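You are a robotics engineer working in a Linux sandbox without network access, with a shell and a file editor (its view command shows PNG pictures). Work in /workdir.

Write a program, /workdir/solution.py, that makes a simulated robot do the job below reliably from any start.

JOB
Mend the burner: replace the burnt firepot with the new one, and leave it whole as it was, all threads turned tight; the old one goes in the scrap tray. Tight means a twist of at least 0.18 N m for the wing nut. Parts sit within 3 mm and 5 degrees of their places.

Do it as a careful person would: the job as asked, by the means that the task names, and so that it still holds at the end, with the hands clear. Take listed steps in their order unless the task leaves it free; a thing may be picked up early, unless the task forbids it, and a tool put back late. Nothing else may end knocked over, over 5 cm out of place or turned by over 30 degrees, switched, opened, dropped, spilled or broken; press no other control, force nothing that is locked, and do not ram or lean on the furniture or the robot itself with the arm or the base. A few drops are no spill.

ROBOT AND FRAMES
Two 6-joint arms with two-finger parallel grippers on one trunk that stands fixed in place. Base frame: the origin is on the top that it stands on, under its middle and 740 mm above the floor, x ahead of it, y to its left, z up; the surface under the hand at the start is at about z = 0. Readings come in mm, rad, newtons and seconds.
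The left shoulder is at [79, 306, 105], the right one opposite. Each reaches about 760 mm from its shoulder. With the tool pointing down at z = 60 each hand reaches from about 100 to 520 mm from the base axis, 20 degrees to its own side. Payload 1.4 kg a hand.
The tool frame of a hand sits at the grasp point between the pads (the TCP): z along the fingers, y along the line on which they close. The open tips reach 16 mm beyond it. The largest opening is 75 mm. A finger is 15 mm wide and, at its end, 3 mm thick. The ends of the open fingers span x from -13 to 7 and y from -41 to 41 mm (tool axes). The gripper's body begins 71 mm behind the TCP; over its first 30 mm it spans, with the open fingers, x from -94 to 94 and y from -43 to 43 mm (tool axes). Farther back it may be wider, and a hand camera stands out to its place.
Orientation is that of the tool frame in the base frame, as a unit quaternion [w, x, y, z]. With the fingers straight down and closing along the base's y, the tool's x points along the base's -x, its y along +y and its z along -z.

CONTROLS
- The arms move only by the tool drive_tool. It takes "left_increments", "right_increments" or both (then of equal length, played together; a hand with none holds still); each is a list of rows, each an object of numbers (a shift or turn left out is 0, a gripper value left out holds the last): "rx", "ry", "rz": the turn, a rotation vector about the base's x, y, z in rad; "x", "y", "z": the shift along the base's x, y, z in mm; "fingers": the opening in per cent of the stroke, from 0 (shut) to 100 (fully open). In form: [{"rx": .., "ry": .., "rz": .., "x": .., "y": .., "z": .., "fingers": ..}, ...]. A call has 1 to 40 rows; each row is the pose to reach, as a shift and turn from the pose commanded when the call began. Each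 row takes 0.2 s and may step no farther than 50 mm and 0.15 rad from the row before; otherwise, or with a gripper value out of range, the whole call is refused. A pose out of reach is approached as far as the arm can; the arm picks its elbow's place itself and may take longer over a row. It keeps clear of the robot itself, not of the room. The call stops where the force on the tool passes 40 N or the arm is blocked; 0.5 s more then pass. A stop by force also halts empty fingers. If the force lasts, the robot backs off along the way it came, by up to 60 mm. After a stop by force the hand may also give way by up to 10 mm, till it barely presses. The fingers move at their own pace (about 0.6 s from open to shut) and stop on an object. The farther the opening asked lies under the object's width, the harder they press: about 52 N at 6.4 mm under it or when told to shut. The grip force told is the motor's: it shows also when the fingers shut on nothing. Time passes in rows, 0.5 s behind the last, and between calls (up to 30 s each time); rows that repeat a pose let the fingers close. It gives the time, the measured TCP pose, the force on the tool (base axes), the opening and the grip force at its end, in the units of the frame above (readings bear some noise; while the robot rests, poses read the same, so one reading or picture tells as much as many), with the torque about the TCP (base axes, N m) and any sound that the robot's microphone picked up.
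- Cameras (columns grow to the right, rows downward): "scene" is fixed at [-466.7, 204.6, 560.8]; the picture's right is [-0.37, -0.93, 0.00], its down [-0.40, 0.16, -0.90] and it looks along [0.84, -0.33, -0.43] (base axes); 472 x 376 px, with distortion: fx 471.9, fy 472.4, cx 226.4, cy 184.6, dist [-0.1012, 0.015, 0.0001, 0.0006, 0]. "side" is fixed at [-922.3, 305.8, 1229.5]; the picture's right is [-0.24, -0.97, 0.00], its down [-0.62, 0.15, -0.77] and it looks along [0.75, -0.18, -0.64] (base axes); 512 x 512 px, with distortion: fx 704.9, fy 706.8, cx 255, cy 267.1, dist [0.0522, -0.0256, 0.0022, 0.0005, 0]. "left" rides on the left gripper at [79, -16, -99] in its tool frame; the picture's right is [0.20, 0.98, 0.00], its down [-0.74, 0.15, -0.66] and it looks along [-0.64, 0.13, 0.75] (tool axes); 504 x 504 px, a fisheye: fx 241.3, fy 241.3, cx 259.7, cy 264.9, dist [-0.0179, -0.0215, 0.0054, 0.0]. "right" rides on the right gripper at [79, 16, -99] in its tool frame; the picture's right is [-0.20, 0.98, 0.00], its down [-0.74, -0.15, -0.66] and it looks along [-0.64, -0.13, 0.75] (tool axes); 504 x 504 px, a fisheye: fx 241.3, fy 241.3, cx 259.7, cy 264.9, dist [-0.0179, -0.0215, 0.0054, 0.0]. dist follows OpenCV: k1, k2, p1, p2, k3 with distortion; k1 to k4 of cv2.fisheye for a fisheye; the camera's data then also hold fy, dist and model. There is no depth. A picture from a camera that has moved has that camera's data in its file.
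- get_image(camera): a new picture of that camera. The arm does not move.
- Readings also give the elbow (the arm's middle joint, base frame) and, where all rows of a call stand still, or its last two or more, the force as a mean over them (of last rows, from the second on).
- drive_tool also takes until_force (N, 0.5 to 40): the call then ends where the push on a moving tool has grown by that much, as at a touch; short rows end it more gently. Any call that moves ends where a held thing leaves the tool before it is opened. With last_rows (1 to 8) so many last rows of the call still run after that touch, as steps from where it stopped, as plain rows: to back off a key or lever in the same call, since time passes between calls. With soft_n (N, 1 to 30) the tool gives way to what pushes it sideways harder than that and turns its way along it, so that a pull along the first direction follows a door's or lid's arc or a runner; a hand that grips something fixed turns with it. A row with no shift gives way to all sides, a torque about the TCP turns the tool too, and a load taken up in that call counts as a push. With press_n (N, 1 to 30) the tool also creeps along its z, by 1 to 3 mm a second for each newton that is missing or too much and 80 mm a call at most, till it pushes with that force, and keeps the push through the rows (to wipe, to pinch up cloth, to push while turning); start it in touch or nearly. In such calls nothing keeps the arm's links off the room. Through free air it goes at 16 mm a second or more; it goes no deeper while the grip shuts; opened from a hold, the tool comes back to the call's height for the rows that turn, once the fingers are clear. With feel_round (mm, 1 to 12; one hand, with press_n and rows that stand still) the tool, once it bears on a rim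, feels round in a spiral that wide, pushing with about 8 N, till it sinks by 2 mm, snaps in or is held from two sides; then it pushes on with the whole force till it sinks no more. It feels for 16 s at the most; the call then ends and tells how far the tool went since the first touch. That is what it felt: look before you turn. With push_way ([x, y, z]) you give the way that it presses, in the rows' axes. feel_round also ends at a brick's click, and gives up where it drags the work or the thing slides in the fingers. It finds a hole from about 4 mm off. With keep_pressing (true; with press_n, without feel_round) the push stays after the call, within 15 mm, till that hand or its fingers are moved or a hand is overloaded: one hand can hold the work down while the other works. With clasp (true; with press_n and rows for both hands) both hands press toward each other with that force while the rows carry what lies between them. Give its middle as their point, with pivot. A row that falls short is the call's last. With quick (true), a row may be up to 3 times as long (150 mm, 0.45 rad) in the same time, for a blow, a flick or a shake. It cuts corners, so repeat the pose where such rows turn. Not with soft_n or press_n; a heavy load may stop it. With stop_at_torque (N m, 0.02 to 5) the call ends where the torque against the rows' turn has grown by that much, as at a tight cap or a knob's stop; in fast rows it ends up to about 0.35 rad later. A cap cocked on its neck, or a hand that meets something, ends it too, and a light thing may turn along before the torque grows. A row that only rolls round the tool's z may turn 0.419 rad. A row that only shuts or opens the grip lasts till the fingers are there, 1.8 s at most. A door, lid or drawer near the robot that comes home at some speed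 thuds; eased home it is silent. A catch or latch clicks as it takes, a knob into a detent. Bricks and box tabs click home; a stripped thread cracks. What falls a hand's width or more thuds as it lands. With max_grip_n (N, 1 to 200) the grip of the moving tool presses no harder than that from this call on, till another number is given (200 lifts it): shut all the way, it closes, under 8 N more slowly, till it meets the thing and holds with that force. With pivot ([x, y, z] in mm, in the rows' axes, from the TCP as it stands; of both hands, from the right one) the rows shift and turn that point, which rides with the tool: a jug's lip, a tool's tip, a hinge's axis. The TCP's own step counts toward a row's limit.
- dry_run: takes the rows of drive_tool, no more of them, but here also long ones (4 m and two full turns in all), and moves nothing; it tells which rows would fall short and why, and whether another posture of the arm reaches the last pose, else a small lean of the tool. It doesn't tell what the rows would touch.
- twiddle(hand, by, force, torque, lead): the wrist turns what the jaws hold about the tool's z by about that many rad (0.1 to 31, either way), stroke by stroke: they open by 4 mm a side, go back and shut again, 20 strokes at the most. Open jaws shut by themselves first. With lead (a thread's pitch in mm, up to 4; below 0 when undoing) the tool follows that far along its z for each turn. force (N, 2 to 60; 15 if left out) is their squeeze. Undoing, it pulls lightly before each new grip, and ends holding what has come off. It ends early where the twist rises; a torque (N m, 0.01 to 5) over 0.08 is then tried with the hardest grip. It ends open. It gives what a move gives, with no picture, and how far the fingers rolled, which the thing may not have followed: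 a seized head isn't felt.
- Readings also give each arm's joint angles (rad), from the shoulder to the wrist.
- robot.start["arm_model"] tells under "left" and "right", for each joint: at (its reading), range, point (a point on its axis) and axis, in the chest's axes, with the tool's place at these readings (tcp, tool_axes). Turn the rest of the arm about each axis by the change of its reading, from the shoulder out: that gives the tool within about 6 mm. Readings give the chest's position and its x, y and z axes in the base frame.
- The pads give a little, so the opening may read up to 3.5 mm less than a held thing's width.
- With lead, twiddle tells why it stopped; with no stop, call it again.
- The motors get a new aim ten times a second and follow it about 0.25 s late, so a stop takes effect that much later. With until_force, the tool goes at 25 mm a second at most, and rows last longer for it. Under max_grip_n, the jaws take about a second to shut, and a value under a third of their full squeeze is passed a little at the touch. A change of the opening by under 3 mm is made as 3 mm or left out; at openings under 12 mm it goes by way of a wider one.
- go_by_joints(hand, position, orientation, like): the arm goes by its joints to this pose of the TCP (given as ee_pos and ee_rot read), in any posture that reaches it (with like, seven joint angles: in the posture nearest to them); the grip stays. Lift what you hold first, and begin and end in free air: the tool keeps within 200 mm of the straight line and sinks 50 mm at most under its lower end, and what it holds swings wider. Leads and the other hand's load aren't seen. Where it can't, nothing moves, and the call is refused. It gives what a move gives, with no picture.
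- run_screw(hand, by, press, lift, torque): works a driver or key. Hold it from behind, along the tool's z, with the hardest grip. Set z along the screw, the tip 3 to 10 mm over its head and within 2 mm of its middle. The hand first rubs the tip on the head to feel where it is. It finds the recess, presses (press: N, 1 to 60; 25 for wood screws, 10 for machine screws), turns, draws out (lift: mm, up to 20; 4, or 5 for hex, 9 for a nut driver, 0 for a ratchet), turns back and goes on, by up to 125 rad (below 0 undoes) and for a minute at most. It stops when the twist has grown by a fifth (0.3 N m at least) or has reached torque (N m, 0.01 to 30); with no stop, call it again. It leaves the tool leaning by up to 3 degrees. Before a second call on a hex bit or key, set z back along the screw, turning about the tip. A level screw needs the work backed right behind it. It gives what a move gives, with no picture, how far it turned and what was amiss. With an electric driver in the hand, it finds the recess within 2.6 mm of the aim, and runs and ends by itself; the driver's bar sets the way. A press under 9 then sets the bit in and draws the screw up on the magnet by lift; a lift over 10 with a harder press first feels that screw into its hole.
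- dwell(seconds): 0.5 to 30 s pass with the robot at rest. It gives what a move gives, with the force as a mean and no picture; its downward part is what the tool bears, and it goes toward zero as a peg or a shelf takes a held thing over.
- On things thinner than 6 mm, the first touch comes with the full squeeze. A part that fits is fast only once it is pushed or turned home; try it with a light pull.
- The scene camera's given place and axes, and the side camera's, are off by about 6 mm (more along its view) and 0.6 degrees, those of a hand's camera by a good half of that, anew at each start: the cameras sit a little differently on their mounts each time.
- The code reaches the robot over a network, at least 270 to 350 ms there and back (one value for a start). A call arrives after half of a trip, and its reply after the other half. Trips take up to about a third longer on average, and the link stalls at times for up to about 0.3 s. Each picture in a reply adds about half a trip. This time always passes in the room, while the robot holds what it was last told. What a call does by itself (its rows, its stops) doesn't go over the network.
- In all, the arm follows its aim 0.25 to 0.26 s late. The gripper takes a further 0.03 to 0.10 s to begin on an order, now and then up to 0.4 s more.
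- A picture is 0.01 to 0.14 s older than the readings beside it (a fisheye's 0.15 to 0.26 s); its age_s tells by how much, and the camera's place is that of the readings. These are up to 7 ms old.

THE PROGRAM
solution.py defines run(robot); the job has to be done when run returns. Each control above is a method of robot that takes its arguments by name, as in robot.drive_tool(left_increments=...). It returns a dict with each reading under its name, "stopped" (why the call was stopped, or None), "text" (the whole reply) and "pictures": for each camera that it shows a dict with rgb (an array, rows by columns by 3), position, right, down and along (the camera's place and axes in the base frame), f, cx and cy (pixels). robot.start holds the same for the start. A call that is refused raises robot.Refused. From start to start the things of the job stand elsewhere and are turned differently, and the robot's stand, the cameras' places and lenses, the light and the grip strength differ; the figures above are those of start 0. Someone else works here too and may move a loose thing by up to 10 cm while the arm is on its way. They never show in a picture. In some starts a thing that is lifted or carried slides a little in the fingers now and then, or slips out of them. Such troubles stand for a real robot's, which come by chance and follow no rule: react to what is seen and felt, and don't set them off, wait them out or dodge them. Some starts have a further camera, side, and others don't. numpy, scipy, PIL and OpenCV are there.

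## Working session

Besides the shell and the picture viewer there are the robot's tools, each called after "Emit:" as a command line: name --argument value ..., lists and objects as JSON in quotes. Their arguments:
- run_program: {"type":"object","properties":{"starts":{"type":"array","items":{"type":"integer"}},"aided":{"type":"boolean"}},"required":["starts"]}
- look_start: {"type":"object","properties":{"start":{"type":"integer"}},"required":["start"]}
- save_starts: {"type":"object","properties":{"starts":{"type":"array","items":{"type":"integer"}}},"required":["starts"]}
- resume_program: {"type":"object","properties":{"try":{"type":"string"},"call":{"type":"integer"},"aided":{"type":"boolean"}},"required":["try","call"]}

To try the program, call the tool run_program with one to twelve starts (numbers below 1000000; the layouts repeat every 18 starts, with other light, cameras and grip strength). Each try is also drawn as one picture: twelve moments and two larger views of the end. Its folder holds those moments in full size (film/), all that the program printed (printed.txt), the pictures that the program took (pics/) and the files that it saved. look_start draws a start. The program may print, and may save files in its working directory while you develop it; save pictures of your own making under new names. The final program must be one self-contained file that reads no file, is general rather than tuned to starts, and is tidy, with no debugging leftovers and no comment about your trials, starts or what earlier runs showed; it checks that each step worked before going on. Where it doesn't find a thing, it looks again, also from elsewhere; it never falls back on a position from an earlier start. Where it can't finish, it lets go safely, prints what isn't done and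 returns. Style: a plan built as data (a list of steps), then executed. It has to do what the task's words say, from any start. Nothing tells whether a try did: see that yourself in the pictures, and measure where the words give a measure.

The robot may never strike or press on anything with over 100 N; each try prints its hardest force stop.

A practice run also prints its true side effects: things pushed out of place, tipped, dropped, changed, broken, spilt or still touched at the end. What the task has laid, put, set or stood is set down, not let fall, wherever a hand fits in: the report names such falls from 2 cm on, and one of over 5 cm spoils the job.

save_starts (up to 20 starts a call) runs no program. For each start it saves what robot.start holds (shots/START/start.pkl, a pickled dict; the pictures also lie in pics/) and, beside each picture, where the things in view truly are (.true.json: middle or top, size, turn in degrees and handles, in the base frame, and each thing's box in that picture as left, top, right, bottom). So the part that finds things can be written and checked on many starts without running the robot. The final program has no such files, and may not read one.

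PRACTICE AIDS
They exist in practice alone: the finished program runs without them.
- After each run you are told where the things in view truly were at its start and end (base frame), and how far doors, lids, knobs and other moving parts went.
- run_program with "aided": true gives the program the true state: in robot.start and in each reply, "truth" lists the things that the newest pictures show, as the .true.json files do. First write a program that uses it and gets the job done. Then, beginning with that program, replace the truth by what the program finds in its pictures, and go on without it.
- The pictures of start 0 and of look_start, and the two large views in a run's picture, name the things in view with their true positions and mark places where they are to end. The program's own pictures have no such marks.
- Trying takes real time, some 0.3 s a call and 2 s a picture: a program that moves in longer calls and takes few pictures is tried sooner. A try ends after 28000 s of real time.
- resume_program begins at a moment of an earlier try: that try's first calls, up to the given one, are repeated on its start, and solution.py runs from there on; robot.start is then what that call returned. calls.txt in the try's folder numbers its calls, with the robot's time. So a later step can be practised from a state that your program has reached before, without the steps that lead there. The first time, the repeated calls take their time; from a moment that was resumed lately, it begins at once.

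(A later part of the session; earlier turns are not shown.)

```bash
cd /workdir && cat src/f_room.py src/g_sight.py
```

```text
# ---------------------------------------------------------------- the things and the room between them

def hold(height, yaw, lean):
    """The tool's pose in a thing's frame when its pads meet at this height of the thing."""
    return frame((0, 0, height), spin(yaw) @ DOWN @ turn([0, lean, 0])) @ frame((0, 0, -PAD))


# Height of the pads, the opening that the thing gives, the rise that clears it, its turn in the fingers, and leans.
Grip = namedtuple("Grip", "height width rise twist leans")


class Thing:
    """Something that stands on the table, or is carried by a holder: a hand or another thing.

    patch is the length, width and height of the top by which it is picked out from the table."""

    def __init__(self, name, shape, belief, patch=None, grip=None, red=False, margin=0.0):
        self.name, self.shape, self.belief = name, shape, belief
        self.patch, self.grip, self.red, self.margin = patch, grip, red, margin
        self.part = belief.add(np.zeros(6))
        self.holder, self.offset, self.found = None, np.eye(4), False
        self.seen_from = None
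        corners = np.vstack(shape.corners)
        self.low, self.high = corners.min(0), corners.max(0)
        sides = [np.linspace(a, b, int((b - a) / 24) + 2) for a, b in zip(self.low + 2, self.high - 2)]
        self.points = np.array(list(itertools.product(*sides)))

    def pose_at(self, mean):
        pose = nudged(self.offset, mean[self.part])
        return self.holder.pose_at(mean) @ pose if self.holder else pose

    @property
    def pose(self):
        return self.pose_at(self.belief.mean)

    @property
    def local(self):
        """Its pose in the frame of its holder."""
        return nudged(self.offset, self.belief.mean[self.part])

    @property
    def known(self):
        return self.holder.known if isinstance(self.holder, Thing) else self.found

    @property
    def opening(self):
        return min(self.grip.width + 28, STROKE)

    def set(self, holder, offset, shift=0.0, tilt=0.0):
        """Note that it is now at this offset from the holder (None: the table), give or take mm and degrees."""
        self.holder, self.offset, self.found, self.seen_from = holder, offset, True, None
        self.belief.fade(self.part, 0.0, np.zeros(6))
        self.loosen(shift, tilt)

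    def loosen(self, shift, tilt):
        self.belief.loosen(self.part, doubt(shift, tilt, (0, 0, self.grip.height if self.grip else 0)))

    def load(self, offset):
        """Balls that cover it in the tool's frame."""
        return np.c_[carry(offset, self.points), np.full(len(self.points), 3.0)]

    def distance(self, points):
        """About how far these points lie from it."""
        local = carry(inv(self.pose), points).astype(np.float32)
        outside = np.linalg.norm(np.maximum(np.maximum(self.low - local, local - self.high), 0), axis=-1)
        close = outside < 110
        inner = [(local[close] @ planes[:, :3].T + planes[:, 3]).max(-1) for planes in self.shape.solids]
        outside[close] = np.where(outside[close] > 0, np.maximum(np.min(inner, 0), outside[close]), np.min(inner, 0))
        return outside - self.margin


def high_posture(swing, roll=0.0, shoulder=-0.1):
    """The hand well above all things, leaning outward."""
    return np.array([swing, shoulder, -0.55 - shoulder, -0.08, 0.0, roll])


class Room:
    """Finds ways for the arms past the things and past each other."""

    def __init__(self, hands, things):
        self.hands, self.things = hands, things
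        self.random = np.random.default_rng(0)

    def other(self, hand):
        return self.hands[hand is self.hands[0]]

    def rest(self, hand):
        return high_posture(0.15 * np.sign(hand.linkage.foot[1, 3]), shoulder=-0.35)

    def clearance(self, hand, angles, opening=None, load=None, near=None, parked=True):
        """The least gap at each posture. With near, fingers and load may touch the table and these things."""
        middles, radii = hand.balls(angles, opening, load)
        arm = np.arange(len(radii)) < len(ARM_BALLS)
        gaps = np.where(arm | (near is None), middles[..., 2] - radii, np.inf)
        for thing in self.things:
            if thing.known and not isinstance(thing.holder, Hand):
                chosen = (arm if near and thing in near else np.ones_like(arm)) & (np.arange(len(arm)) > 1)
                gaps[..., chosen] = np.minimum(gaps[..., chosen], thing.distance(middles[..., chosen, :]) - radii[chosen])
        other = self.other(hand)
        theirs, sizes = other.balls(self.rest(other) if parked else other.angles)
        far = np.linalg.norm(middles[..., None, :] - theirs[1:len(ARM_BALLS) + 16:2], axis=-1)
        gaps = np.minimum(gaps, (far - sizes[1:len(ARM_BALLS) + 16:2]).min(-1) - radii - 25)
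        own = np.linalg.norm(middles[..., 13:, None, :] - middles[..., None, :4, :], axis=-1) - radii[:4]
        return np.minimum(gaps.min(-1), (own.min(-1) - radii[13:]).min(-1))

    def effort(self, hand, poses, opening, load=None, near=()):
        """How awkward it is to work at these tool poses; infinite where one is out of reach or blocked."""
        postures, room = [], np.inf
        for pose in poses:
            angles, left = hand.solve(pose)
            if left < 0.015:
                return np.inf
            postures.append(angles)
            room = min(room, left)
        gap = self.clearance(hand, np.array(postures), opening, load, near).min()
        return np.inf if gap < -8 else 25 * max(0.1 - room, 0) + (max(22 - gap, 0) / 9) ** 2

    def way(self, hand, goal, parked=True):
        """Postures from here to the goal, joined by even turns of the joints, and the least gap on the way."""
        origin = hand.angles
        load = hand.burden
        shares = np.linspace(0, 1, 17)[1:, None]

        def judge(vias):
            ends = np.concatenate([np.tile(origin, (len(vias), 1, 1)), vias, np.tile(goal, (len(vias), 1, 1))], 1)
            steps = np.diff(ends, axis=1)
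            postures = ends[:, :-1, None] + steps[:, :, None] * shares
            gaps = self.clearance(hand, postures, load=load, parked=parked)
            lengths = np.linalg.norm(steps * [350, 350, 300, 220, 150, 80], axis=-1)
            costs = (lengths * (1 + (np.maximum(28 - gaps, 0) / 9) ** 3).mean(-1)).sum(-1)
            best = costs.argmin()
            return vias[best], costs[best], gaps[best].min()

        def lifted(angles, height):
            return hand.solve(hand.leaning(raised(hand.pose_at(hand.belief.mean, angles), height)))[0]

        direct = np.linspace(origin, goal, 4)[1:3]
        seeds = [direct] + [[lifted(origin, a), lifted(goal, b)] for a, b in itertools.product((15, 50, 120), repeat=2)]
        seeds += [[high_posture(q[0], q[5], shoulder) for q in (origin, goal)] for shoulder in (-0.1, -0.5)]
        limits = hand.linkage.low + 0.04, hand.linkage.high - 0.04
        vias, cost, gap = judge(np.clip(seeds, *limits))
        for spread in (0.3, 0.2, 0.2, 0.1, 0.1, 0.05):
            if gap > 20 or cost < 1.15 * norm((goal - origin) * [350, 350, 300, 220, 150, 80]):
                break
            tries = vias + self.random.normal(0, spread, (40, 2, 6)) * self.random.random((40, 2, 1)) * [1, 1, 1, 1, 0.6, 2]
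            tries[0] = vias
            vias, cost, gap = judge(np.clip(tries, *limits))
        return ([] if np.abs(vias - direct).max() < 0.03 else list(vias)) + [goal], gap

    def travel(self, hand, goal, opening=None, parked=True):
        """Move a hand to a posture, after the other one has gone to its rest."""
        if parked:
            self.settle(self.other(hand))
        if opening is not None and abs(opening - hand.opening) > 1:
            hand.grip(opening)
        postures, gap = self.way(hand, goal, parked)
        ends = self.clearance(hand, np.array([hand.angles, goal]), load=hand.burden, parked=parked)
        if gap < min(0, ends.min()) - 6:
            raise Trouble("there is no free way for the %s arm" % hand.side)
        pace = (26.0, 0.14) if hand.load else (42.0, 0.25)
        goals = [g for a, b in zip([hand.angles] + postures, postures) for g in hand.arc(a, b, *pace)]
        hand.go(goals, quick=hand.load is None)

    def settle(self, hand):
        """Bring a hand to its rest."""
        if np.abs(hand.angles - self.rest(hand)).max() > 0.08:
            self.travel(hand, self.rest(hand), parked=False)
# ---------------------------------------------------------------- finding the things

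TABLE_SPAN, CELL = np.array([[0.0, -760.0], [920.0, 760.0]]), 8.0


def ramp(values, zero, one):
    return np.clip((values - zero) / (one - zero), 0, 1)


def colours(picture):
    """For each pixel, how much it looks like the yellow table, and like the red tray."""
    if not hasattr(picture, "classes"):
        r, g, b = np.moveaxis(np.log(cv2.GaussianBlur(picture.rgb.astype(np.float32), (0, 0), 0.9) + 6), -1, 0)
        warm, yellow = r - g, g - b
        likely = (warm > 0) & (warm < 0.4) & (yellow > 0.25) & (g > 4)
        w, y, lit = [np.median(v[likely]) for v in (warm, yellow, g)] if likely.sum() > 500 else (0.2, 0.5, 5.0)
        table = ramp(yellow, 0.5 * y, 0.7 * y) * ramp(abs(warm - w), 0.25, 0.15) * ramp(g - lit, -1.5, -1.1)
        picture.classes = np.dstack([table, ramp(warm - w, 0.3, 0.45)]).astype(np.float32)
    return picture.classes


def colours_at(picture, camera, points):
    """The two colour classes at points of the base frame, and whether the points are in the picture."""
    pixels = picture.pixels(carry(inv(camera), points))
    table, red = np.moveaxis(sample(colours(picture), pixels), -1, 0)
    return table, red, picture.inside(pixels)


def plane(span, step, height=0.0):
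    """A grid of points over a span of x and y."""
    axes = [np.arange(low, high + step / 2, step) for low, high in zip(*span)]
    return np.stack(np.meshgrid(*axes, [height], indexing="ij"), -1)[:, :, 0]


def stencil(length, width, yaw, step, reach, middle=(0, 0)):
    """A turned rectangle on a grid of this step, with soft edges."""
    reach = step * np.ceil(reach / step)
    local = plane([(-reach, -reach), (reach, reach)], step) @ spin(yaw)
    beyond = (np.abs(local[..., :2] - middle) - [length / 2, width / 2]).max(-1)
    return ramp(beyond, step / 2, -step / 2).astype(np.float32)


def mean_under(layer, weights):
    return cv2.filter2D(layer.astype(np.float32), -1, weights / weights.sum(), borderType=cv2.BORDER_CONSTANT)


def stands_out(picture, thing, pose, screens):
    """How well the thing's top shows at this pose in the camera's frame, with the table all round it."""
    length, width, height = thing.patch
    border = 8 + 0.15 * width
    top = plane(np.outer([-0.4, 0.4], [length, width]), width / 6, height).reshape(-1, 3)
    edge = Shape(border)
    for z in (0, height):
        edge.loop(ring(length + 2 * border, width + 2 * border, border, z, 1))
    eye = inv(pose)[:3, 3]
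    around = edge.edges[~thing.shape.hides(eye, 3 * edge.edges[:, :3] - 2 * eye, border / 2), :3]
    points = carry(pose, np.vstack([top, around]))
    table, red, shown = colours_at(picture, np.eye(4), points)
    right = np.r_[(red if thing.red else 1 - table)[:len(top)], table[len(top):]]
    right = np.where(shown & unhidden(points, screens), right, 0.5)
    return right[:len(top)].mean() * right[len(top):].sum() / max(len(around), 1)


def patches(picture, camera, thing, span):
    """Poses on the table at which the picture shows a patch of about the thing's size amid bare table."""
    length, width, height = thing.patch
    step, border = np.clip(width / 10, 2.5, 8), 8 + 0.15 * width
    top = plane(span, step, height)
    table, red, shown = colours_at(picture, camera, top)
    below, _, shown_below = colours_at(picture, camera, top * [1, 1, 0])
    inner = np.where(shown, red if thing.red else 1 - table, 0.4)
    outer = np.maximum(np.where(shown, table, 0.4), 0.7 * below * shown_below)
    yaws = np.arange(0, np.pi, np.pi / 18 if length > width else np.pi)
    scores = []
    for yaw in yaws:
        own, near, far = (stencil(length + k * border, width + k * border, yaw, step, 0.7 * length + 2 * border)
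                          for k in (-0.2, 0.6, 2.6))
        scores.append(mean_under(inner, own) * mean_under(outer, far - near))
    best = cv2.GaussianBlur(np.max(scores, 0), (0, 0), 1)
    peaks = np.argwhere((best == cv2.dilate(best, np.ones((9, 9)))) & (best > 0.4))
    peaks = sorted(map(tuple, peaks), key=lambda cell: -best[cell])[:30]
    return [flat(*top[cell][:2], yaws[np.argmax([score[cell] for score in scores])]) for cell in peaks]


def on_map(chart, points):
    """The values of a chart of the table at points of the base frame."""
    cells = (points[..., 1::-1] - TABLE_SPAN[0, ::-1]) / CELL
    return sample(np.pad(chart.astype(np.float32), 1), cells + 1)


def bare_table(views):
    """A chart of where some of the views, each a picture and its camera's pose, show the table itself."""
    cells = plane(TABLE_SPAN, CELL)
    seen = [colours_at(picture, camera, cells) for picture, camera in views]
    return np.max([cv2.morphologyEx(table * shown, cv2.MORPH_OPEN, np.ones((3, 3))) for table, _, shown in seen], 0)


def leaflet_pose(views, bare):
    """Where a leaflet best explains what is hidden of the table, and how well."""
    top = np.zeros(bare.shape, np.uint8)
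    cv2.fillConvexPoly(top, cv2.convexHull(np.argwhere(bare > 0.5)[:, ::-1].astype(np.int32)), 1)
    card = np.linspace(*LEAFLET_CARD, 11)[1::2]
    layers = np.zeros((len(card),) + bare.shape)
    for (picture, camera), (layer, (_, height)) in itertools.product(views, zip(layers, card)):
        eye, points = camera[:3, 3], plane(TABLE_SPAN, CELL, height)
        table, _, shown = colours_at(picture, camera, points)
        behind = on_map(top, eye + (points - eye) * eye[2] / max(eye[2] - height, 1))
        layer += shown * ((1 - table) * behind - 2 * table) / len(views)
    length, width = LEAFLET_FOOT
    yaws = np.arange(0, 2 * np.pi, np.pi / 72)
    scores = []
    for yaw in yaws:
        foot, wider = (stencil(length + more, width + more, yaw, CELL, 290) for more in (0, 50))
        scores.append(mean_under(bare, wider - foot) - 4 * mean_under(bare, foot) + 0.2 * sum(
            mean_under(layer, stencil(length, CELL, yaw, CELL, 240, (0, y))) for layer, (y, _) in zip(layers, card)))
    k, i, j = np.unravel_index(np.argmax(scores), np.shape(scores))
    return flat(*(TABLE_SPAN[0] + CELL * np.array([i, j])), yaws[k]), scores[k][i, j]


class Eyes:
    """Draws what is known of the things, and of the hands that look at them, out of pictures."""

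    def __init__(self, belief, things):
        self.belief, self.things = belief, things

    def scenery(self, picture, thing):
        """The thing's shape with the larger parts on it, and all else that may hide it."""
        shape, back = Shape().add(thing.shape), inv(picture.pose_at(self.belief.mean))
        screens = [(picture.fingers, inv(picture.hand.mount), 1.5)]
        for other in self.things:
            if other.holder is thing and other.patch[1] > 20:
                shape.add(other.shape, other.local)
            elif other is not thing and other.known:
                screens.append((other.shape, back @ other.pose, -0.3 if other is thing.holder else 1.0))
        return shape, screens

    def view(self, picture, thing):
        """The thing's expected pose in the camera's frame, and how that changes with the belief."""
        def pose_at(mean):
            return inv(picture.pose_at(mean)) @ thing.pose_at(mean)

        parts = np.r_[picture.hand.part, thing.part, thing.holder.part if isinstance(thing.holder, Thing) else []]
        return pose_at(self.belief.mean), self.belief.slope(pose_at, parts.astype(int))

    def expected(self, picture, thing):
        """The best fit near the pose that the thing is believed to have."""
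        guess, slope = self.view(picture, thing)
        cover = slope @ self.belief.cover @ slope.T
        spread = np.sqrt(np.diag(cover))
        shape, screens = self.scenery(picture, thing)
        reach = int(np.clip(6 + 700 * spread[:3].max() / norm(guess[:3, 3]), 8, 60))
        turns = np.arange(1, min(2 * spread[5], np.pi / 2) * thing.high[0] / 5 + 0.5) * 5 / thing.high[0]
        loose = 4 * cover + doubt(1.0, 0.5, thing.high * [0, 0, 0.7])
        guesses = [guess @ flat(0, 0, yaw) for yaw in np.r_[0, turns, -turns]]
        return locate(picture, shape, guesses, loose, screens, reach)

    def elsewhere(self, picture, thing):
        """The best fit among the patches that may be the thing: near its last place, if it had one."""
        camera = picture.pose_at(self.belief.mean)
        span = thing.pose[:2, 3] + np.outer([-1, 1], [150 + thing.high[0]] * 2) if thing.known else TABLE_SPAN
        shape, screens = self.scenery(picture, thing)
        poses = [inv(camera) @ pose for pose in patches(picture, camera, thing, span)]
        scores = [stands_out(picture, thing, pose, screens) for pose in poses]
        turns = np.arange(0, np.pi, np.pi / 10) if thing.patch[0] == thing.patch[1] else [0, 0.08, -0.08]
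        loose = doubt([12, 12, 10], [3, 3, 8], (0, 0, thing.patch[2]))
        fits = [locate(picture, shape, [poses[i] @ flat(0, 0, yaw) for yaw in turns], loose, screens, 8)
                for i in np.argsort(scores)[::-1][:3] if scores[i] > 0.45]
        for fit in fits:
            fit.colour = stands_out(picture, thing, fit.pose, screens)
        return max(fits, key=lambda fit: fit.merit * fit.colour, default=Fit(np.eye(4)))

    def learn(self, picture, thing, fit, rough=0.0):
        guess, slope = self.view(picture, thing)
        noise = 4 * fit.cover + doubt(0.1, 0.05, thing.high * [0, 0, 0.7])
        noise += doubt(rough, 0.2 * rough, inv(fit.pose)[:3, 3])
        self.belief.learn(slope, apart(guess, fit.pose), noise)

    def alike(self, picture, thing, fit):
        """The fit, or its like turned by half a turn, whichever is nearer to the thing's believed pose."""
        guess = self.view(picture, thing)[0]
        if abs(yaw_of(inv(guess) @ fit.pose)) > np.pi / 2:
            half = block_diag(spin(np.pi), spin(np.pi))
            fit.pose, fit.cover = fit.pose @ flat(0, 0, np.pi), half @ fit.cover @ half
        return fit

    def agrees(self, picture, thing, fit):
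        guess, slope = self.view(picture, thing)
        return self.belief.surprise(slope, apart(guess, fit.pose), 4 * fit.cover + doubt(3, 1.5)) < 25

    def adopt(self, picture, thing, fit, rough=0.0):
        """Take it that the thing stands on the table where this fit shows it."""
        pose = picture.pose_at(self.belief.mean) @ fit.pose
        thing.set(None, flat(*pose[:2, 3], yaw_of(pose)), (80, 80, 2.5), (0.3, 0.3, 20))
        self.learn(picture, thing, fit, rough)

    def discover(self, pictures, thing):
        """Search all these pictures for a thing; take the clearest sighting, then all that agree with it."""
        thing.found = False
        sightings = [(self.elsewhere(picture, thing), picture) for picture in pictures]
        for fit, picture in sorted(sightings, key=lambda sighting: -sighting[0].merit):
            if fit.share * fit.colour > 0.52:
                fit = self.alike(picture, thing, fit)
                if not thing.found:
                    self.adopt(picture, thing, fit, 2.0)
                elif self.agrees(picture, thing, fit):
                    self.learn(picture, thing, fit, 2.0)
        return thing.found

    def see(self, picture, thing):
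        """Correct what is known of a thing from a new picture; tells whether it shows there."""
        if thing.holder is None:
            place = picture.hand.tool[:3, 3]
            same = thing.seen_from is not None and thing.seen_from[0] is picture.hand
            far = min(norm(place - thing.seen_from[1]) / 250, 1) if same else 1
            thing.loosen(np.array([1, 1, 0]) * (0.15 + 3 * far), (0, 0, 0.1 + 0.6 * far))
            self.belief.fade(thing.part[2:5], np.exp(-far), [2.5, 0.005, 0.005])
            thing.seen_from = picture.hand, place
        elif thing.holder is picture.hand:
            thing.loosen((0.3, 0.05, 0.3), (0.1, 1, 0.1))
        fit = self.expected(picture, thing)
        if fit.share < 0.62 and thing.holder is picture.hand:
            thing.loosen((2.5, 0.2, 2.5), (0.3, 6, 0.3))
            fit = max(fit, self.expected(picture, thing), key=lambda fit: fit.merit)
        elif fit.share < 0.62 and thing.holder is None:
            other = self.elsewhere(picture, thing)
            if other.share * other.colour > 0.42 and other.merit > 1.1 * fit.merit:
                fit = self.alike(picture, thing, other)
                if not self.agrees(picture, thing, fit):
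                    self.adopt(picture, thing, fit)
                    return True
        shows = fit.share > 0.42 and fit.count > 6 + 0.4 * thing.high[0]
        if shows:
            self.learn(picture, thing, fit)
        return shows
```

```bash
cd /workdir && cat src/h_job.py src/i_plan.py
```

```text
# ---------------------------------------------------------------- turning a nut

STROKE_OPENING, TWIST = 55.0, np.radians(15)
THREAD_START, TIGHT = 93.3, 0.3


class Strokes:
    """A hand's half turns about a stud, between the tool's yaws low and high in the burner's frame."""

    def __init__(self, hand, seat, grasp, low):
        self.hand, self.seat, self.low, self.high = hand, seat, low, low + np.pi
        self.take(grasp)

    def take(self, grasp):
        self.grasp = flat(0, 0, -yaw_of(grasp @ frame(axes=DOWN))) @ grasp

    def pose(self, yaw, height):
        """The tool's pose at this yaw, with the nut's underside at this height."""
        return self.seat.support.pose @ flat(self.seat.x, 0, yaw, height) @ self.grasp

    def sweep(self, yaws, heights, step):
        """Joint goals from the first yaw and height to the second, in turns of at most step."""
        shares = paced(int(abs(yaws[1] - yaws[0]) / step) + 2)
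        return [self.hand.solve(self.pose(np.interp(k, (0, 1), yaws), np.interp(k, (0, 1), heights)))[0] for k in shares]

    def swing(self, yaws, height):
        """Open, and go round the nut for a new grip."""
        over = height + 3
        goals = self.sweep(yaws, (over, over), 0.38) + [self.hand.solve(self.pose(yaws[1], height))[0]]
        self.hand.go(goals, STROKE_OPENING, wait=1, quick=True)

    def comes_up(self, yaw, height):
        """Pull lightly; tells whether the nut comes along."""
        self.hand.go(self.sweep((yaw, yaw), (height, height + 10), 1), free=False)
        return self.hand.tool[2, 3] - self.pose(yaw, height)[2, 3] > 6


# ---------------------------------------------------------------- the job

# A place on a support: x and z there, the yaws that fit with a cost for each, and the height at which a thing enters.
Seat = namedtuple("Seat", "support x z yaws entry")

LEANS = np.radians([0, 8, 16, 24, 35, 45, 55])
POT_GRIP = Grip(40.0, 53.7, 45.0, 0.0, LEANS)
BAR_GRIP = Grip(13.5, 25.5, 22.0, 0.0, LEANS[:4])
NUT_GRIP = Grip(8.3, 13.5, 22.0, -TWIST, np.radians([0, 4, 8, 12, 16]))

# Views over the table, as the arm's swing toward the middle and the hand's roll.
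OVERVIEWS = ([(0, 1.92), (0.7, 1.92), (0.7, -1.92), (0, -1.92)],
             [(-0.6, 1.92), (0.35, 1.2), (1.1, 1.92), (1.1, -1.92), (0.35, -1.2), (-0.6, -1.92)])

# Shifts of the aim, in the thing's axes, for one try after another at a close fit.
PECKS = [(0, 0), (0, 0), (1.2, 0), (-1.2, 0), (0, 1.2), (0, -1.2), (2.4, 0), (-2.4, 0)]


class Job:
    """The steps of the plan. Each starts from whatever state things are in, so it can be tried again."""

    def __init__(self, robot):
        belief = Belief()
        self.hands = [Hand(robot, side, belief) for side in ("left", "right")]
        self.things = {thing.name: thing for thing in (
            Thing("burner", base_shape(), belief, (180, 104, BASE_TOP)),
            Thing("old pot", pot_shape(), belief, (88, 52, POT_HEIGHT), POT_GRIP),
            Thing("new pot", pot_shape(), belief, (88, 52, POT_HEIGHT), POT_GRIP),
            Thing("bar", bar_shape(), belief, (164, 28, 5), BAR_GRIP),
            Thing("first nut", nut_shape(), belief, (13, 13, 9), NUT_GRIP),
            Thing("second nut", nut_shape(), belief, (13, 13, 9), NUT_GRIP),
            Thing("tray", tray_shape(), belief, (130, 100, 22), red=True),
            Thing("leaflet", leaflet_shape(), belief, margin=18),
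            Thing("stand", stand_shape(), belief))}
        self.burner = burner = self.things["burner"]
        any_yaw = [(1.5 * abs(np.sin(yaw)) ** 0.5, yaw) for yaw in np.radians(np.arange(0, 360, 15))]
        self.seats = {
            "pocket": Seat(burner, 0, POT_SEAT, [(0, 0), (0, np.pi)], BASE_TOP - POT_SEAT),
            "pillars": Seat(burner, 0, BAR_SEAT, [(0, 0), (8, np.pi)], STUD_TOP - BAR_SEAT),
            "first stud": Seat(burner, -STUD_X, NUT_SEAT, None, STUD_TOP - NUT_SEAT),
            "second stud": Seat(burner, STUD_X, NUT_SEAT, None, STUD_TOP - NUT_SEAT),
            "tray": Seat(self.things["tray"], 0, TRAY_FLOOR, any_yaw, None)}
        for name, seat in (("old pot", "pocket"), ("bar", "pillars"), ("first nut", "first stud"),
                           ("second nut", "second stud")):
            self.things[name].set(burner, flat(self.seats[seat].x, 0, 0, self.seats[seat].z))
        self.things["stand"].set(None, np.eye(4))
        self.room = Room(self.hands, list(self.things.values()))
        self.eyes = Eyes(belief, list(self.things.values()))
        self.free_table = None
        self.busy = None

    # -- looking

    def wake(self):
        """Draw the hands back from the things, and lift them."""
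        for hand in self.hands:
            hand.find_mount(hand.frame_picture(hand.robot.start["pictures"][hand.side]))
            back = unit((hand.linkage.foot[:3, 3] - hand.tool[:3, 3]) * [1, 1, 0])
            hand.go(hand.line(frame(120 * back + 30 * UP) @ hand.tool))
        self.rest()

    def rest(self):
        for hand in self.hands:
            self.room.settle(hand)

    def survey(self):
        """Find burner, tray, new pot and leaflet, and chart the free table."""
        pictures, wanted = [], [self.things[name] for name in ("burner", "tray", "new pot")]
        for views in OVERVIEWS:
            for hand, (swing, roll) in itertools.product(self.hands, views):
                self.room.travel(hand, high_posture(-swing * np.sign(hand.linkage.foot[1, 3]), roll))
                pictures.append(hand.look())
            wanted = [thing for thing in wanted if not self.eyes.discover(pictures, thing)]
            if not wanted:
                break
        else:
            raise Trouble("I can't find the " + " and the ".join(thing.name for thing in wanted))
        views = [(picture, picture.pose_at(self.eyes.belief.mean)) for picture in pictures]
        bare = bare_table(views)
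        self.free_table = CELL * cv2.distanceTransform(np.pad(bare > 0.5, 1).astype(np.uint8), cv2.DIST_L2, 5)[1:-1, 1:-1]
        pose, score = leaflet_pose(views, bare)
        if score > 0.45:
            self.things["leaflet"].set(None, pose)

    def watch(self, hand, *things):
        """Take a picture, and learn from it about these things and the hand's load; tells whether they all show."""
        if hand.load and not hand.holds(hand.load):
            raise Trouble("the %s has left the fingers" % hand.load.name)
        picture = hand.look()
        if hand.load:
            self.eyes.see(picture, hand.load)
        return all([self.eyes.see(picture, thing) for thing in things])

    def look_for(self, hand, thing):
        """Look from several sides round the last place of a thing that wasn't there."""
        for looker in [hand] + [other for other in self.hands if other is not hand and not hand.load]:
            place = thing.pose[:3, 3]
            bearing = np.arctan2(*(place - looker.linkage.foot[:3, 3])[1::-1])
            for height, roll in ((185, 1.6), (185, -1.6), (185, 0), (None, 1.9), (None, -1.9)):
                if height:
                    posture, room = looker.solve(looker.leaning(frame((*place[:2], height), spin(bearing + roll) @ DOWN)))
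                else:
                    posture, room = high_posture(bearing, roll), 1
                if room > 0.03 and self.room.clearance(looker, posture, load=looker.burden) > 20:
                    self.room.travel(looker, posture)
                    if self.watch(looker, thing):
                        return
        raise Trouble("I can't find the " + thing.name)

    def come_to(self, hand, goal, thing, height, opening=None):
        """Bring a hand this high over goal(), a tool pose that goes with the thing, and see that the thing is there."""
        planned, self.busy = goal(), hand
        self.room.travel(hand, hand.solve(hand.leaning(raised(planned, height)))[0], opening)
        if not self.watch(hand, thing):
            self.look_for(hand, thing)
            raise Trouble("the %s wasn't in sight" % thing.name)
        if norm(goal()[:3, 3] - planned[:3, 3]) > 25 or hand.solve(goal())[1] < 0.005:
            raise Trouble("the %s isn't where it was" % thing.name)

    def aim(self, hand, goal, thing, within, looks=3, free=True):
        """Move to goal(), a tool pose that goes with the thing, and trim by pictures till it is this near."""
        for _ in range(looks):
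            planned = goal()
            hand.reach(planned, within, free=free)
            if not self.watch(hand, thing) or norm(goal()[:3, 3] - planned[:3, 3]) > 15:
                raise Trouble("the %s isn't where it was" % thing.name)
            if hand.miss(goal()) < 1.2 * within:
                return
        hand.reach(goal(), within, free=free)

    # -- choosing hands, grasps and places

    def grasps(self, thing, yaws=(0, np.pi)):
        grip = thing.grip
        leans = np.unique(np.r_[grip.leans, -grip.leans])
        return [(3.5 * abs(lean) / grip.leans[-1], hold(grip.height, yaw + grip.twist, lean))
                for yaw in yaws for lean in leans]

    def effort(self, hand, thing, grasp, pose, support=None, held=False):
        """How awkward it is to take or leave a thing at this pose."""
        near = [thing, support] + [other for other in self.things.values() if support and other.holder is support]
        tool = pose @ grasp
        return self.room.effort(hand, [tool, raised(tool, thing.grip.rise)], thing.opening,
                                thing.load(inv(grasp)) if held else None, near)

    def ways_in(self, hand, thing, grasp, seat):
        """The least effort with which this grasp serves a seat, and the yaw or the strokes that go with it."""
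        if seat.yaws:
            ways = [(cost + self.effort(hand, thing, grasp, seat.support.pose @ flat(seat.x, 0, yaw, seat.z),
                                        seat.support, True), yaw) for cost, yaw in seat.yaws]
            return min(ways)
        outward = carry(seat.support.pose, [seat.x, 0, 0]) - hand.linkage.foot[:3, 3]
        low = np.arctan2(outward[1], outward[0]) - yaw_of(seat.support.pose) - np.pi / 2
        near = [other for other in self.things.values() if seat.support in (other, other.holder)] + [thing]
        ways = []
        for shift in (0, -0.2, 0.2, -0.35, 0.35):
            strokes = Strokes(hand, seat, grasp, low + shift)
            poses = [strokes.pose(strokes.low + yaw, z) for yaw in np.linspace(0, np.pi, 9) for z in (seat.z, seat.z + 17)]
            ways.append((abs(shift) + self.room.effort(hand, poses, STROKE_OPENING, near=near), strokes))
        return min(ways, key=first)

    def plans(self, thing, seat):
        """The hands and grasps that serve a seat, cheapest first."""
        plans = [(cost + (hand is not self.busy) + self.ways_in(hand, thing, grasp, seat)[0], hand, grasp)
                 for hand in self.hands for cost, grasp in self.grasps(thing)]
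        plans = sorted((plan for plan in plans if plan[0] < np.inf), key=first)
        if not plans:
            raise Trouble("no hand reaches the place of the " + thing.name)
        return plans

    def best_pick(self, thing, plans, pose, support=None, bound=np.inf):
        """Of these plans, the one with which a thing at this pose is taken best."""
        best = bound, None, None
        for cost, hand, grasp in plans:
            if cost < best[0]:
                best = min(best, (cost + self.effort(hand, thing, grasp, pose, support), hand, grasp), key=first)
        return best

    def free_spot(self, hand, thing, plans):
        """A pose on the free table where the hand can leave its load, and where one of the plans can take it."""
        spots = plane([(120, -600), (620, 600)], 25).reshape(-1, 3)
        spots = spots[on_map(self.free_table, spots) > 30 + thing.high[1]]
        yaws = np.arange(0, 2 * np.pi, np.pi / 6)
        poses = np.array([flat(x, y, yaw) for x, y, _ in spots for yaw in yaws])
        corners = thing.points[thing.points[:, 2] < 3] + [0, 0, 10]
        points = np.einsum("nij,kj->nki", poses[:, :3, :3], corners) + poses[:, None, :3, 3]
        gaps = [other.distance(points) for other in self.things.values() if other.known and other.holder is None]
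        gaps = np.min(gaps + [on_map(self.free_table, points) + 15], 0).min(1)
        costs = np.linalg.norm(poses[:, :3, 3] - hand.tool[:3, 3], axis=1) / 200 + (np.maximum(100 - gaps, 0) / 35) ** 2
        best, least = None, np.inf
        for i in np.argsort(costs):
            if costs[i] + plans[0][0] > least:
                break
            if gaps[i] > 35:
                cost = costs[i] + self.effort(hand, thing, inv(thing.local), poses[i], held=True)
                onward = self.best_pick(thing, plans, poses[i], bound=least - cost) if cost < least else None
                if onward and onward[1]:
                    best, least = poses[i], cost + onward[0]
        if best is None:
            raise Trouble("there is no free spot for the " + thing.name)
        return best

    # -- taking and leaving

    def pick(self, hand, thing, grasp):
        def goal():
            return thing.pose @ grasp

        mark, grip = thing.holder or thing, thing.grip
        self.come_to(hand, goal, mark, grip.rise + 35, thing.opening)
        self.aim(hand, lambda: raised(goal(), grip.rise), mark, 1.8, looks=2)
        self.aim(hand, goal, mark, 1.1, looks=2, free=False)
        hand.grip(grip.width + 7)
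        hand.grip(0)
        if not hand.holds(thing):
            raise Trouble("the fingers missed the " + thing.name)
        self.taken(hand, thing, nudged(grasp, apart(goal(), hand.tool) * [1, 0, 1, 0, 1, 0]))
        hand.rise(grip.rise, 8, free=False)
        self.watch(hand)
        hand.rise(25)

    def taken(self, hand, thing, grasp):
        thing.set(hand, inv(grasp), (1.0, 0.3, 1.0), (0.5, 1.5, 8 if thing.grip.twist else 0.5))
        hand.load = thing

    def leave(self, hand, thing, support, spread):
        """Open, note where the thing now stands, and rise clear of it."""
        hand.let_go(thing.opening)
        pose = thing.pose
        pose = flat(*pose[:2, 3], yaw_of(pose), pose[2, 3])
        thing.set(support, inv(support.pose) @ pose if support else pose, *spread)
        hand.rise(thing.grip.rise + 10, 12)

    def set_down(self, hand, thing, place, support=None):
        """Stand the hand's load at place() on the table or in the tray, by touch."""
        def goal():
            return place() @ inv(thing.local)

        if support:
            self.come_to(hand, goal, support, 55)
            self.aim(hand, lambda: raised(goal(), 28), support, 1.5)
        else:
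            self.room.travel(hand, hand.solve(hand.leaning(raised(goal(), 50)))[0])
            self.watch(hand)
        hand.reach(raised(goal(), 14), 2)
        height = hand.lower(goal(), np.arange(4, -21, -4))
        if abs(height) > 13 or not hand.holds(thing):
            raise Trouble("the %s didn't come to stand" % thing.name)
        self.leave(hand, thing, support, ((2, 2, 1.5), (0.3, 0.3, 4)))
        if not self.watch(hand, *filter(None, (support, thing))):
            self.look_for(hand, thing)
        hand.rise(25)

    def fetch(self, thing, seat):
        """Get a thing into a hand that can bring it to the seat, by way of the table where need be."""
        for _ in range(3):
            if not isinstance(thing.holder, Hand):
                plans = self.plans(thing, seat)
                direct = self.best_pick(thing, plans, thing.pose, thing.holder)
                loose = sorted(((cost, hand, grasp) for hand in self.hands for cost, grasp in self.grasps(thing)), key=first)
                easy = self.best_pick(thing, loose, thing.pose, thing.holder)
                if not easy[1]:
                    raise Trouble("no hand reaches the " + thing.name)
                relay = direct[0] > easy[0] + plans[0][0] + 7
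                self.pick(easy[1], thing, easy[2]) if relay else self.pick(direct[1], thing, direct[2])
            else:
                relay = False
            effort, way = self.ways_in(thing.holder, thing, inv(thing.local), seat)
            if effort < np.inf and not relay:
                return thing.holder, way
            self.lay_aside(thing, seat)
        raise Trouble("I can't get a good hold of the " + thing.name)

    def lay_aside(self, thing, seat):
        """Stand a thing on the table, where it can be taken for the seat."""
        if thing.holder is not None:
            hand = thing.holder if isinstance(thing.holder, Hand) else self.fetch(thing, seat)[0]
            spot = self.free_spot(hand, thing, self.plans(thing, seat))
            self.set_down(hand, thing, lambda: spot)

    def discard(self, thing, seat):
        """Stand a thing in the middle of the tray."""
        if thing.holder is not seat.support:
            hand, yaw = self.fetch(thing, seat)
            self.set_down(hand, thing, lambda: seat.support.pose @ flat(0, 0, yaw, seat.z), seat.support)
        if norm(thing.local[:2, 3]) > 15:
            raise Trouble("the %s isn't in the middle of the %s" % (thing.name, seat.support.name))

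    def seated(self, thing, seat):
        off = inv(flat(seat.x, 0, 0, seat.z)) @ inv(seat.support.pose) @ thing.pose
        return norm(off[:2, 3]) < 3 and abs(off[2, 3]) < 3.5 and tilt_of(off) < np.radians(3.5)

    def fit_in(self, thing, seat):
        """Put the pot into its pocket, or the bar over its studs."""
        def goal(shift=(0, 0), height=0.0):
            return seat.support.pose @ flat(seat.x, 0, yaw, seat.z + height) @ frame((*shift, 0)) @ inv(thing.local)

        hand, yaw = self.fetch(thing, seat)
        self.come_to(hand, goal, seat.support, seat.entry + 50)
        self.aim(hand, lambda: goal(height=seat.entry + 16), seat.support, 1.5, looks=1)
        for shift in PECKS:
            self.aim(hand, lambda: goal(shift, seat.entry + 4), seat.support, 0.7, looks=4)
            hand.lower(goal(shift), np.r_[np.arange(seat.entry - 5, 0, -7), -2, -6])
            thing.loosen((1, 0, 1), (0, 3, 0))
            self.watch(hand, seat.support)
            if self.seated(thing, seat):
                break
            hand.go(hand.line(raised(hand.tool, goal(height=seat.entry + 6)[2, 3] - hand.tool[2, 3]), 6), free=False)
        else:
            raise Trouble("the %s won't go in" % thing.name)
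        self.leave(hand, thing, seat.support, ((1, 1, 2), (1, 2, 1)))
        if not self.watch(hand, seat.support, thing) or not self.seated(thing, seat):
            raise Trouble("the %s doesn't sit in its place" % thing.name)
        thing.set(seat.support, flat(*thing.local[:2, 3], yaw_of(thing.local), seat.z))
        hand.rise(25)

    # -- the nuts

    def set_nut(self, nut, seat, yaw, height):
        nut.set(seat.support, flat(seat.x, 0, yaw, np.clip(height, seat.z, THREAD_START)))

    def come_to_nut(self, nut, seat, twist):
        """Bring open fingers round a nut on its stud, twisted so against its wings; gives the strokes and their yaw."""
        height = nut.local[2, 3]
        _, hand, grasp = self.plans(nut, seat)[0]
        strokes = self.ways_in(hand, nut, grasp, seat)[1]
        self.come_to(hand, lambda: strokes.pose(strokes.low + np.pi / 2, height), seat.support, 65, STROKE_OPENING)
        _, hand, grasp = next((plan for plan in self.plans(nut, seat) if plan[1] is hand), (0, hand, grasp))
        strokes = self.ways_in(hand, nut, grasp, seat)[1]
        for end in (strokes.high, strokes.low):
            self.come_to(hand, lambda: strokes.pose(end, height), seat.support, 45)
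        nut.loosen((0.3, 0.3, 1.0), (0, 0, 50))
        self.watch(hand, nut)
        self.set_nut(nut, seat, yaw_of(nut.local), nut.local[2, 3])
        height = nut.local[2, 3]
        yaw = strokes.low + (yaw_of(nut.local) + twist - strokes.low) % np.pi
        self.come_to(hand, lambda: strokes.pose(yaw, height), seat.support, 35)
        self.aim(hand, lambda: strokes.pose(yaw, height + 14), seat.support, 1.5, looks=1)
        return strokes, yaw

    def unscrew(self, nut, seat):
        """Turn a nut off its stud by half turns, and lift it."""
        if nut.holder is not seat.support:
            return
        strokes, yaw = self.come_to_nut(nut, seat, TWIST)
        hand = strokes.hand
        for count in range(20):
            height = nut.local[2, 3]
            if count % 3 == 1:
                self.aim(hand, lambda: strokes.pose(yaw, height), seat.support, 1.3, looks=1, free=False)
            hand.reach(strokes.pose(yaw, height), 1.4, 10, tries=2, free=False)
            risen = height + PITCH * (strokes.high - yaw) / (2 * np.pi)
            turning = strokes.sweep((yaw, strokes.high), (height, risen), 0.1 if count < 2 else 0.3)
            hand.go(turning, 0, free=False, wait=1, quick=True)
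            if not hand.holds(nut):
                raise Trouble("the fingers missed the " + nut.name)
            self.set_nut(nut, seat, strokes.high - TWIST, risen)
            if risen > THREAD_START - 1.5 and strokes.comes_up(strokes.high, risen):
                self.taken(hand, nut, flat(0, 0, TWIST) @ strokes.grasp)
                hand.rise(12, 5, free=False)
                self.watch(hand, seat.support)
                hand.rise(20)
                return
            yaw = strokes.low
            strokes.swing((strokes.high, yaw), nut.local[2, 3])
        raise Trouble("the %s doesn't come off" % nut.name)

    def start_thread(self, nut, seat):
        """Set a nut on its stud and give it half a turn, till it holds against a pull; gives the strokes."""
        def goal(shift=(0, 0), height=STUD_TOP):
            strokes.take(frame((*shift, 0)) @ inv(nut.local))
            return strokes.pose(strokes.high, height)

        hand, strokes = self.fetch(nut, seat)
        ends, pressed = (strokes.high, strokes.low), THREAD_START - 4.5
        self.come_to(hand, goal, seat.support, 35)
        for shift in PECKS:
            self.aim(hand, lambda: goal(height=STUD_TOP + 9), seat.support, 1.3, looks=1)
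            self.aim(hand, lambda: goal(shift, STUD_TOP + 2.8), seat.support, 0.6, looks=4)
            hand.go(hand.line(goal(shift, pressed), 3), free=False)
            goal()
            hand.go(strokes.sweep(ends, (pressed, pressed), 0.14), free=False)
            if not hand.holds(nut):
                raise Trouble("the %s has left the fingers" % nut.name)
            if not strokes.comes_up(strokes.low, THREAD_START - 1):
                hand.load = None
                self.set_nut(nut, seat, strokes.low + TWIST, THREAD_START - PITCH / 2)
                return strokes
            hand.go(strokes.sweep(ends[::-1], (STUD_TOP + 9,) * 2, 0.14))
            nut.loosen((1, 0, 1), (0, 3, 0))
        raise Trouble("the %s doesn't take the thread" % nut.name)

    def screw_on(self, nut, seat):
        """Run a nut down its stud by half turns, and turn it tight."""
        if nut.holder is seat.support:
            strokes, yaw = self.come_to_nut(nut, seat, -TWIST)
        else:
            strokes = self.start_thread(nut, seat)
            strokes.swing((strokes.low, strokes.high), nut.local[2, 3])
            yaw = strokes.high
        hand, friction = strokes.hand, [0.08]
        for count in range(20):
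            height = nut.local[2, 3]
            if count % 3 == 0:
                self.aim(hand, lambda: strokes.pose(yaw, height), seat.support, 1.3, looks=1, free=False)
            hand.reach(strokes.pose(yaw, height), 1.4, 10, tries=2, free=False)
            sunk = max(height - PITCH * (yaw - strokes.low) / (2 * np.pi), seat.z)
            step, limit = (0.3, 0.3) if sunk > seat.z + 1.2 else (0.085, 0.17)
            stopped = hand.drive(strokes.sweep((yaw, strokes.low), (height, sunk), step), 0, free=False, wait=1,
                                 quick=True, stop_at_torque=limit)
            if not hand.holds(nut):
                raise Trouble("the fingers missed the " + nut.name)
            self.set_nut(nut, seat, strokes.low + TWIST, sunk)
            if not stopped:
                friction.append(hand.torque[2])
            elif self.tighten(strokes, nut, np.median(friction) + TIGHT):
                break
            yaw = strokes.high
            strokes.swing((strokes.low, yaw), sunk)
        else:
            raise Trouble("the %s doesn't get tight" % nut.name)
        hand.let_go(STROKE_OPENING)
        hand.rise(30, 10)
        nut.loosen((0.3, 0.3, 2.5), (0, 0, 20))
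        if not self.watch(hand, seat.support, nut) or not self.seated(nut, seat):
            raise Trouble("the %s isn't down on the bar" % nut.name)
        hand.rise(25)

    def tighten(self, strokes, nut, enough):
        """Turn on by small steps till the twist reads enough; False where the stroke ends first."""
        hand, height = strokes.hand, nut.local[2, 3]
        off = yaw_of(inv(strokes.seat.support.pose) @ hand.tool @ inv(strokes.grasp)) - strokes.low
        twists = [hand.torque[2]]
        for yaw in np.arange(strokes.low + wrap(off - np.pi / 2) + np.pi / 2, strokes.low, -0.045)[1:]:
            hand.drive([hand.solve(strokes.pose(yaw, height))[0]], free=False)
            twists.append(hand.torque[2])
            if np.mean(twists[-2:]) > enough or twists[-1] > enough + 0.12:
                self.set_nut(nut, strokes.seat, yaw + TWIST, height)
                return True
        return False

    # -- when something goes wrong

    def recover(self):
        """Bring the busy hand into free air, with its load if it still has it."""
        hand = self.busy
        if hand is None:
            return
        if hand.load and not hand.holds(hand.load):
            pose = hand.load.pose
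            hand.load.set(None, flat(*pose[:2, 3], yaw_of(pose)), (20, 20, 2.5), (0.3, 0.3, 30))
            hand.load = None
        if not hand.load:
            hand.let_go(min(max(hand.gap + 20, STROKE_OPENING), STROKE))
        if self.room.clearance(hand, hand.angles, load=hand.burden) < 25:
            hand.rise(45, 10, free=False)

    def give_up(self):
        """Stand down what a hand still holds, and lift the hands."""
        for hand in self.hands:
            if hand.load:
                spot = self.free_spot(hand, hand.load, [(0, hand, inv(hand.load.local))])
                self.set_down(hand, hand.load, lambda: spot)
        self.rest()
# ---------------------------------------------------------------- the plan

Step = namedtuple("Step", "action thing seat words")

PLAN = [
    Step(Job.wake, None, None, "lift the hands"),
    Step(Job.survey, None, None, "find the things"),
    Step(Job.unscrew, "first nut", "first stud", "unscrew the first wing nut"),
    Step(Job.lay_aside, "first nut", "first stud", "lay the first wing nut aside"),
    Step(Job.unscrew, "second nut", "second stud", "unscrew the second wing nut"),
    Step(Job.lay_aside, "second nut", "second stud", "lay the second wing nut aside"),
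    Step(Job.lay_aside, "bar", "pillars", "lay the baffle bar aside"),
    Step(Job.discard, "old pot", "tray", "put the burnt firepot in the scrap tray"),
    Step(Job.fit_in, "new pot", "pocket", "set the new firepot in the burner"),
    Step(Job.fit_in, "bar", "pillars", "put the baffle bar back"),
    Step(Job.screw_on, "first nut", "first stud", "screw the first wing nut on, tight"),
    Step(Job.screw_on, "second nut", "second stud", "screw the second wing nut on, tight"),
    Step(Job.rest, None, None, "take the hands clear"),
]
TRIES = 6


def attempt(robot, action, *arguments):
    """Do something; tells whether it went well, and prints why if it didn't."""
    try:
        action(*arguments)
        return True
    except (Trouble, robot.Refused, np.linalg.LinAlgError) as trouble:
        print("Trouble:", str(trouble)[:110])
        return False


def run(robot):
    job = Job(robot)
    for number, step in enumerate(PLAN):
        arguments = (job.things[step.thing], job.seats[step.seat]) if step.thing else ()
        for _ in range(TRIES):
            if attempt(robot, step.action, job, *arguments):
                break
            attempt(robot, job.recover)
        else:
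            attempt(robot, job.give_up)
            print("Not done:", "; ".join(left.words for left in PLAN[number:]))
            return
    print("The burner is mended.")
```

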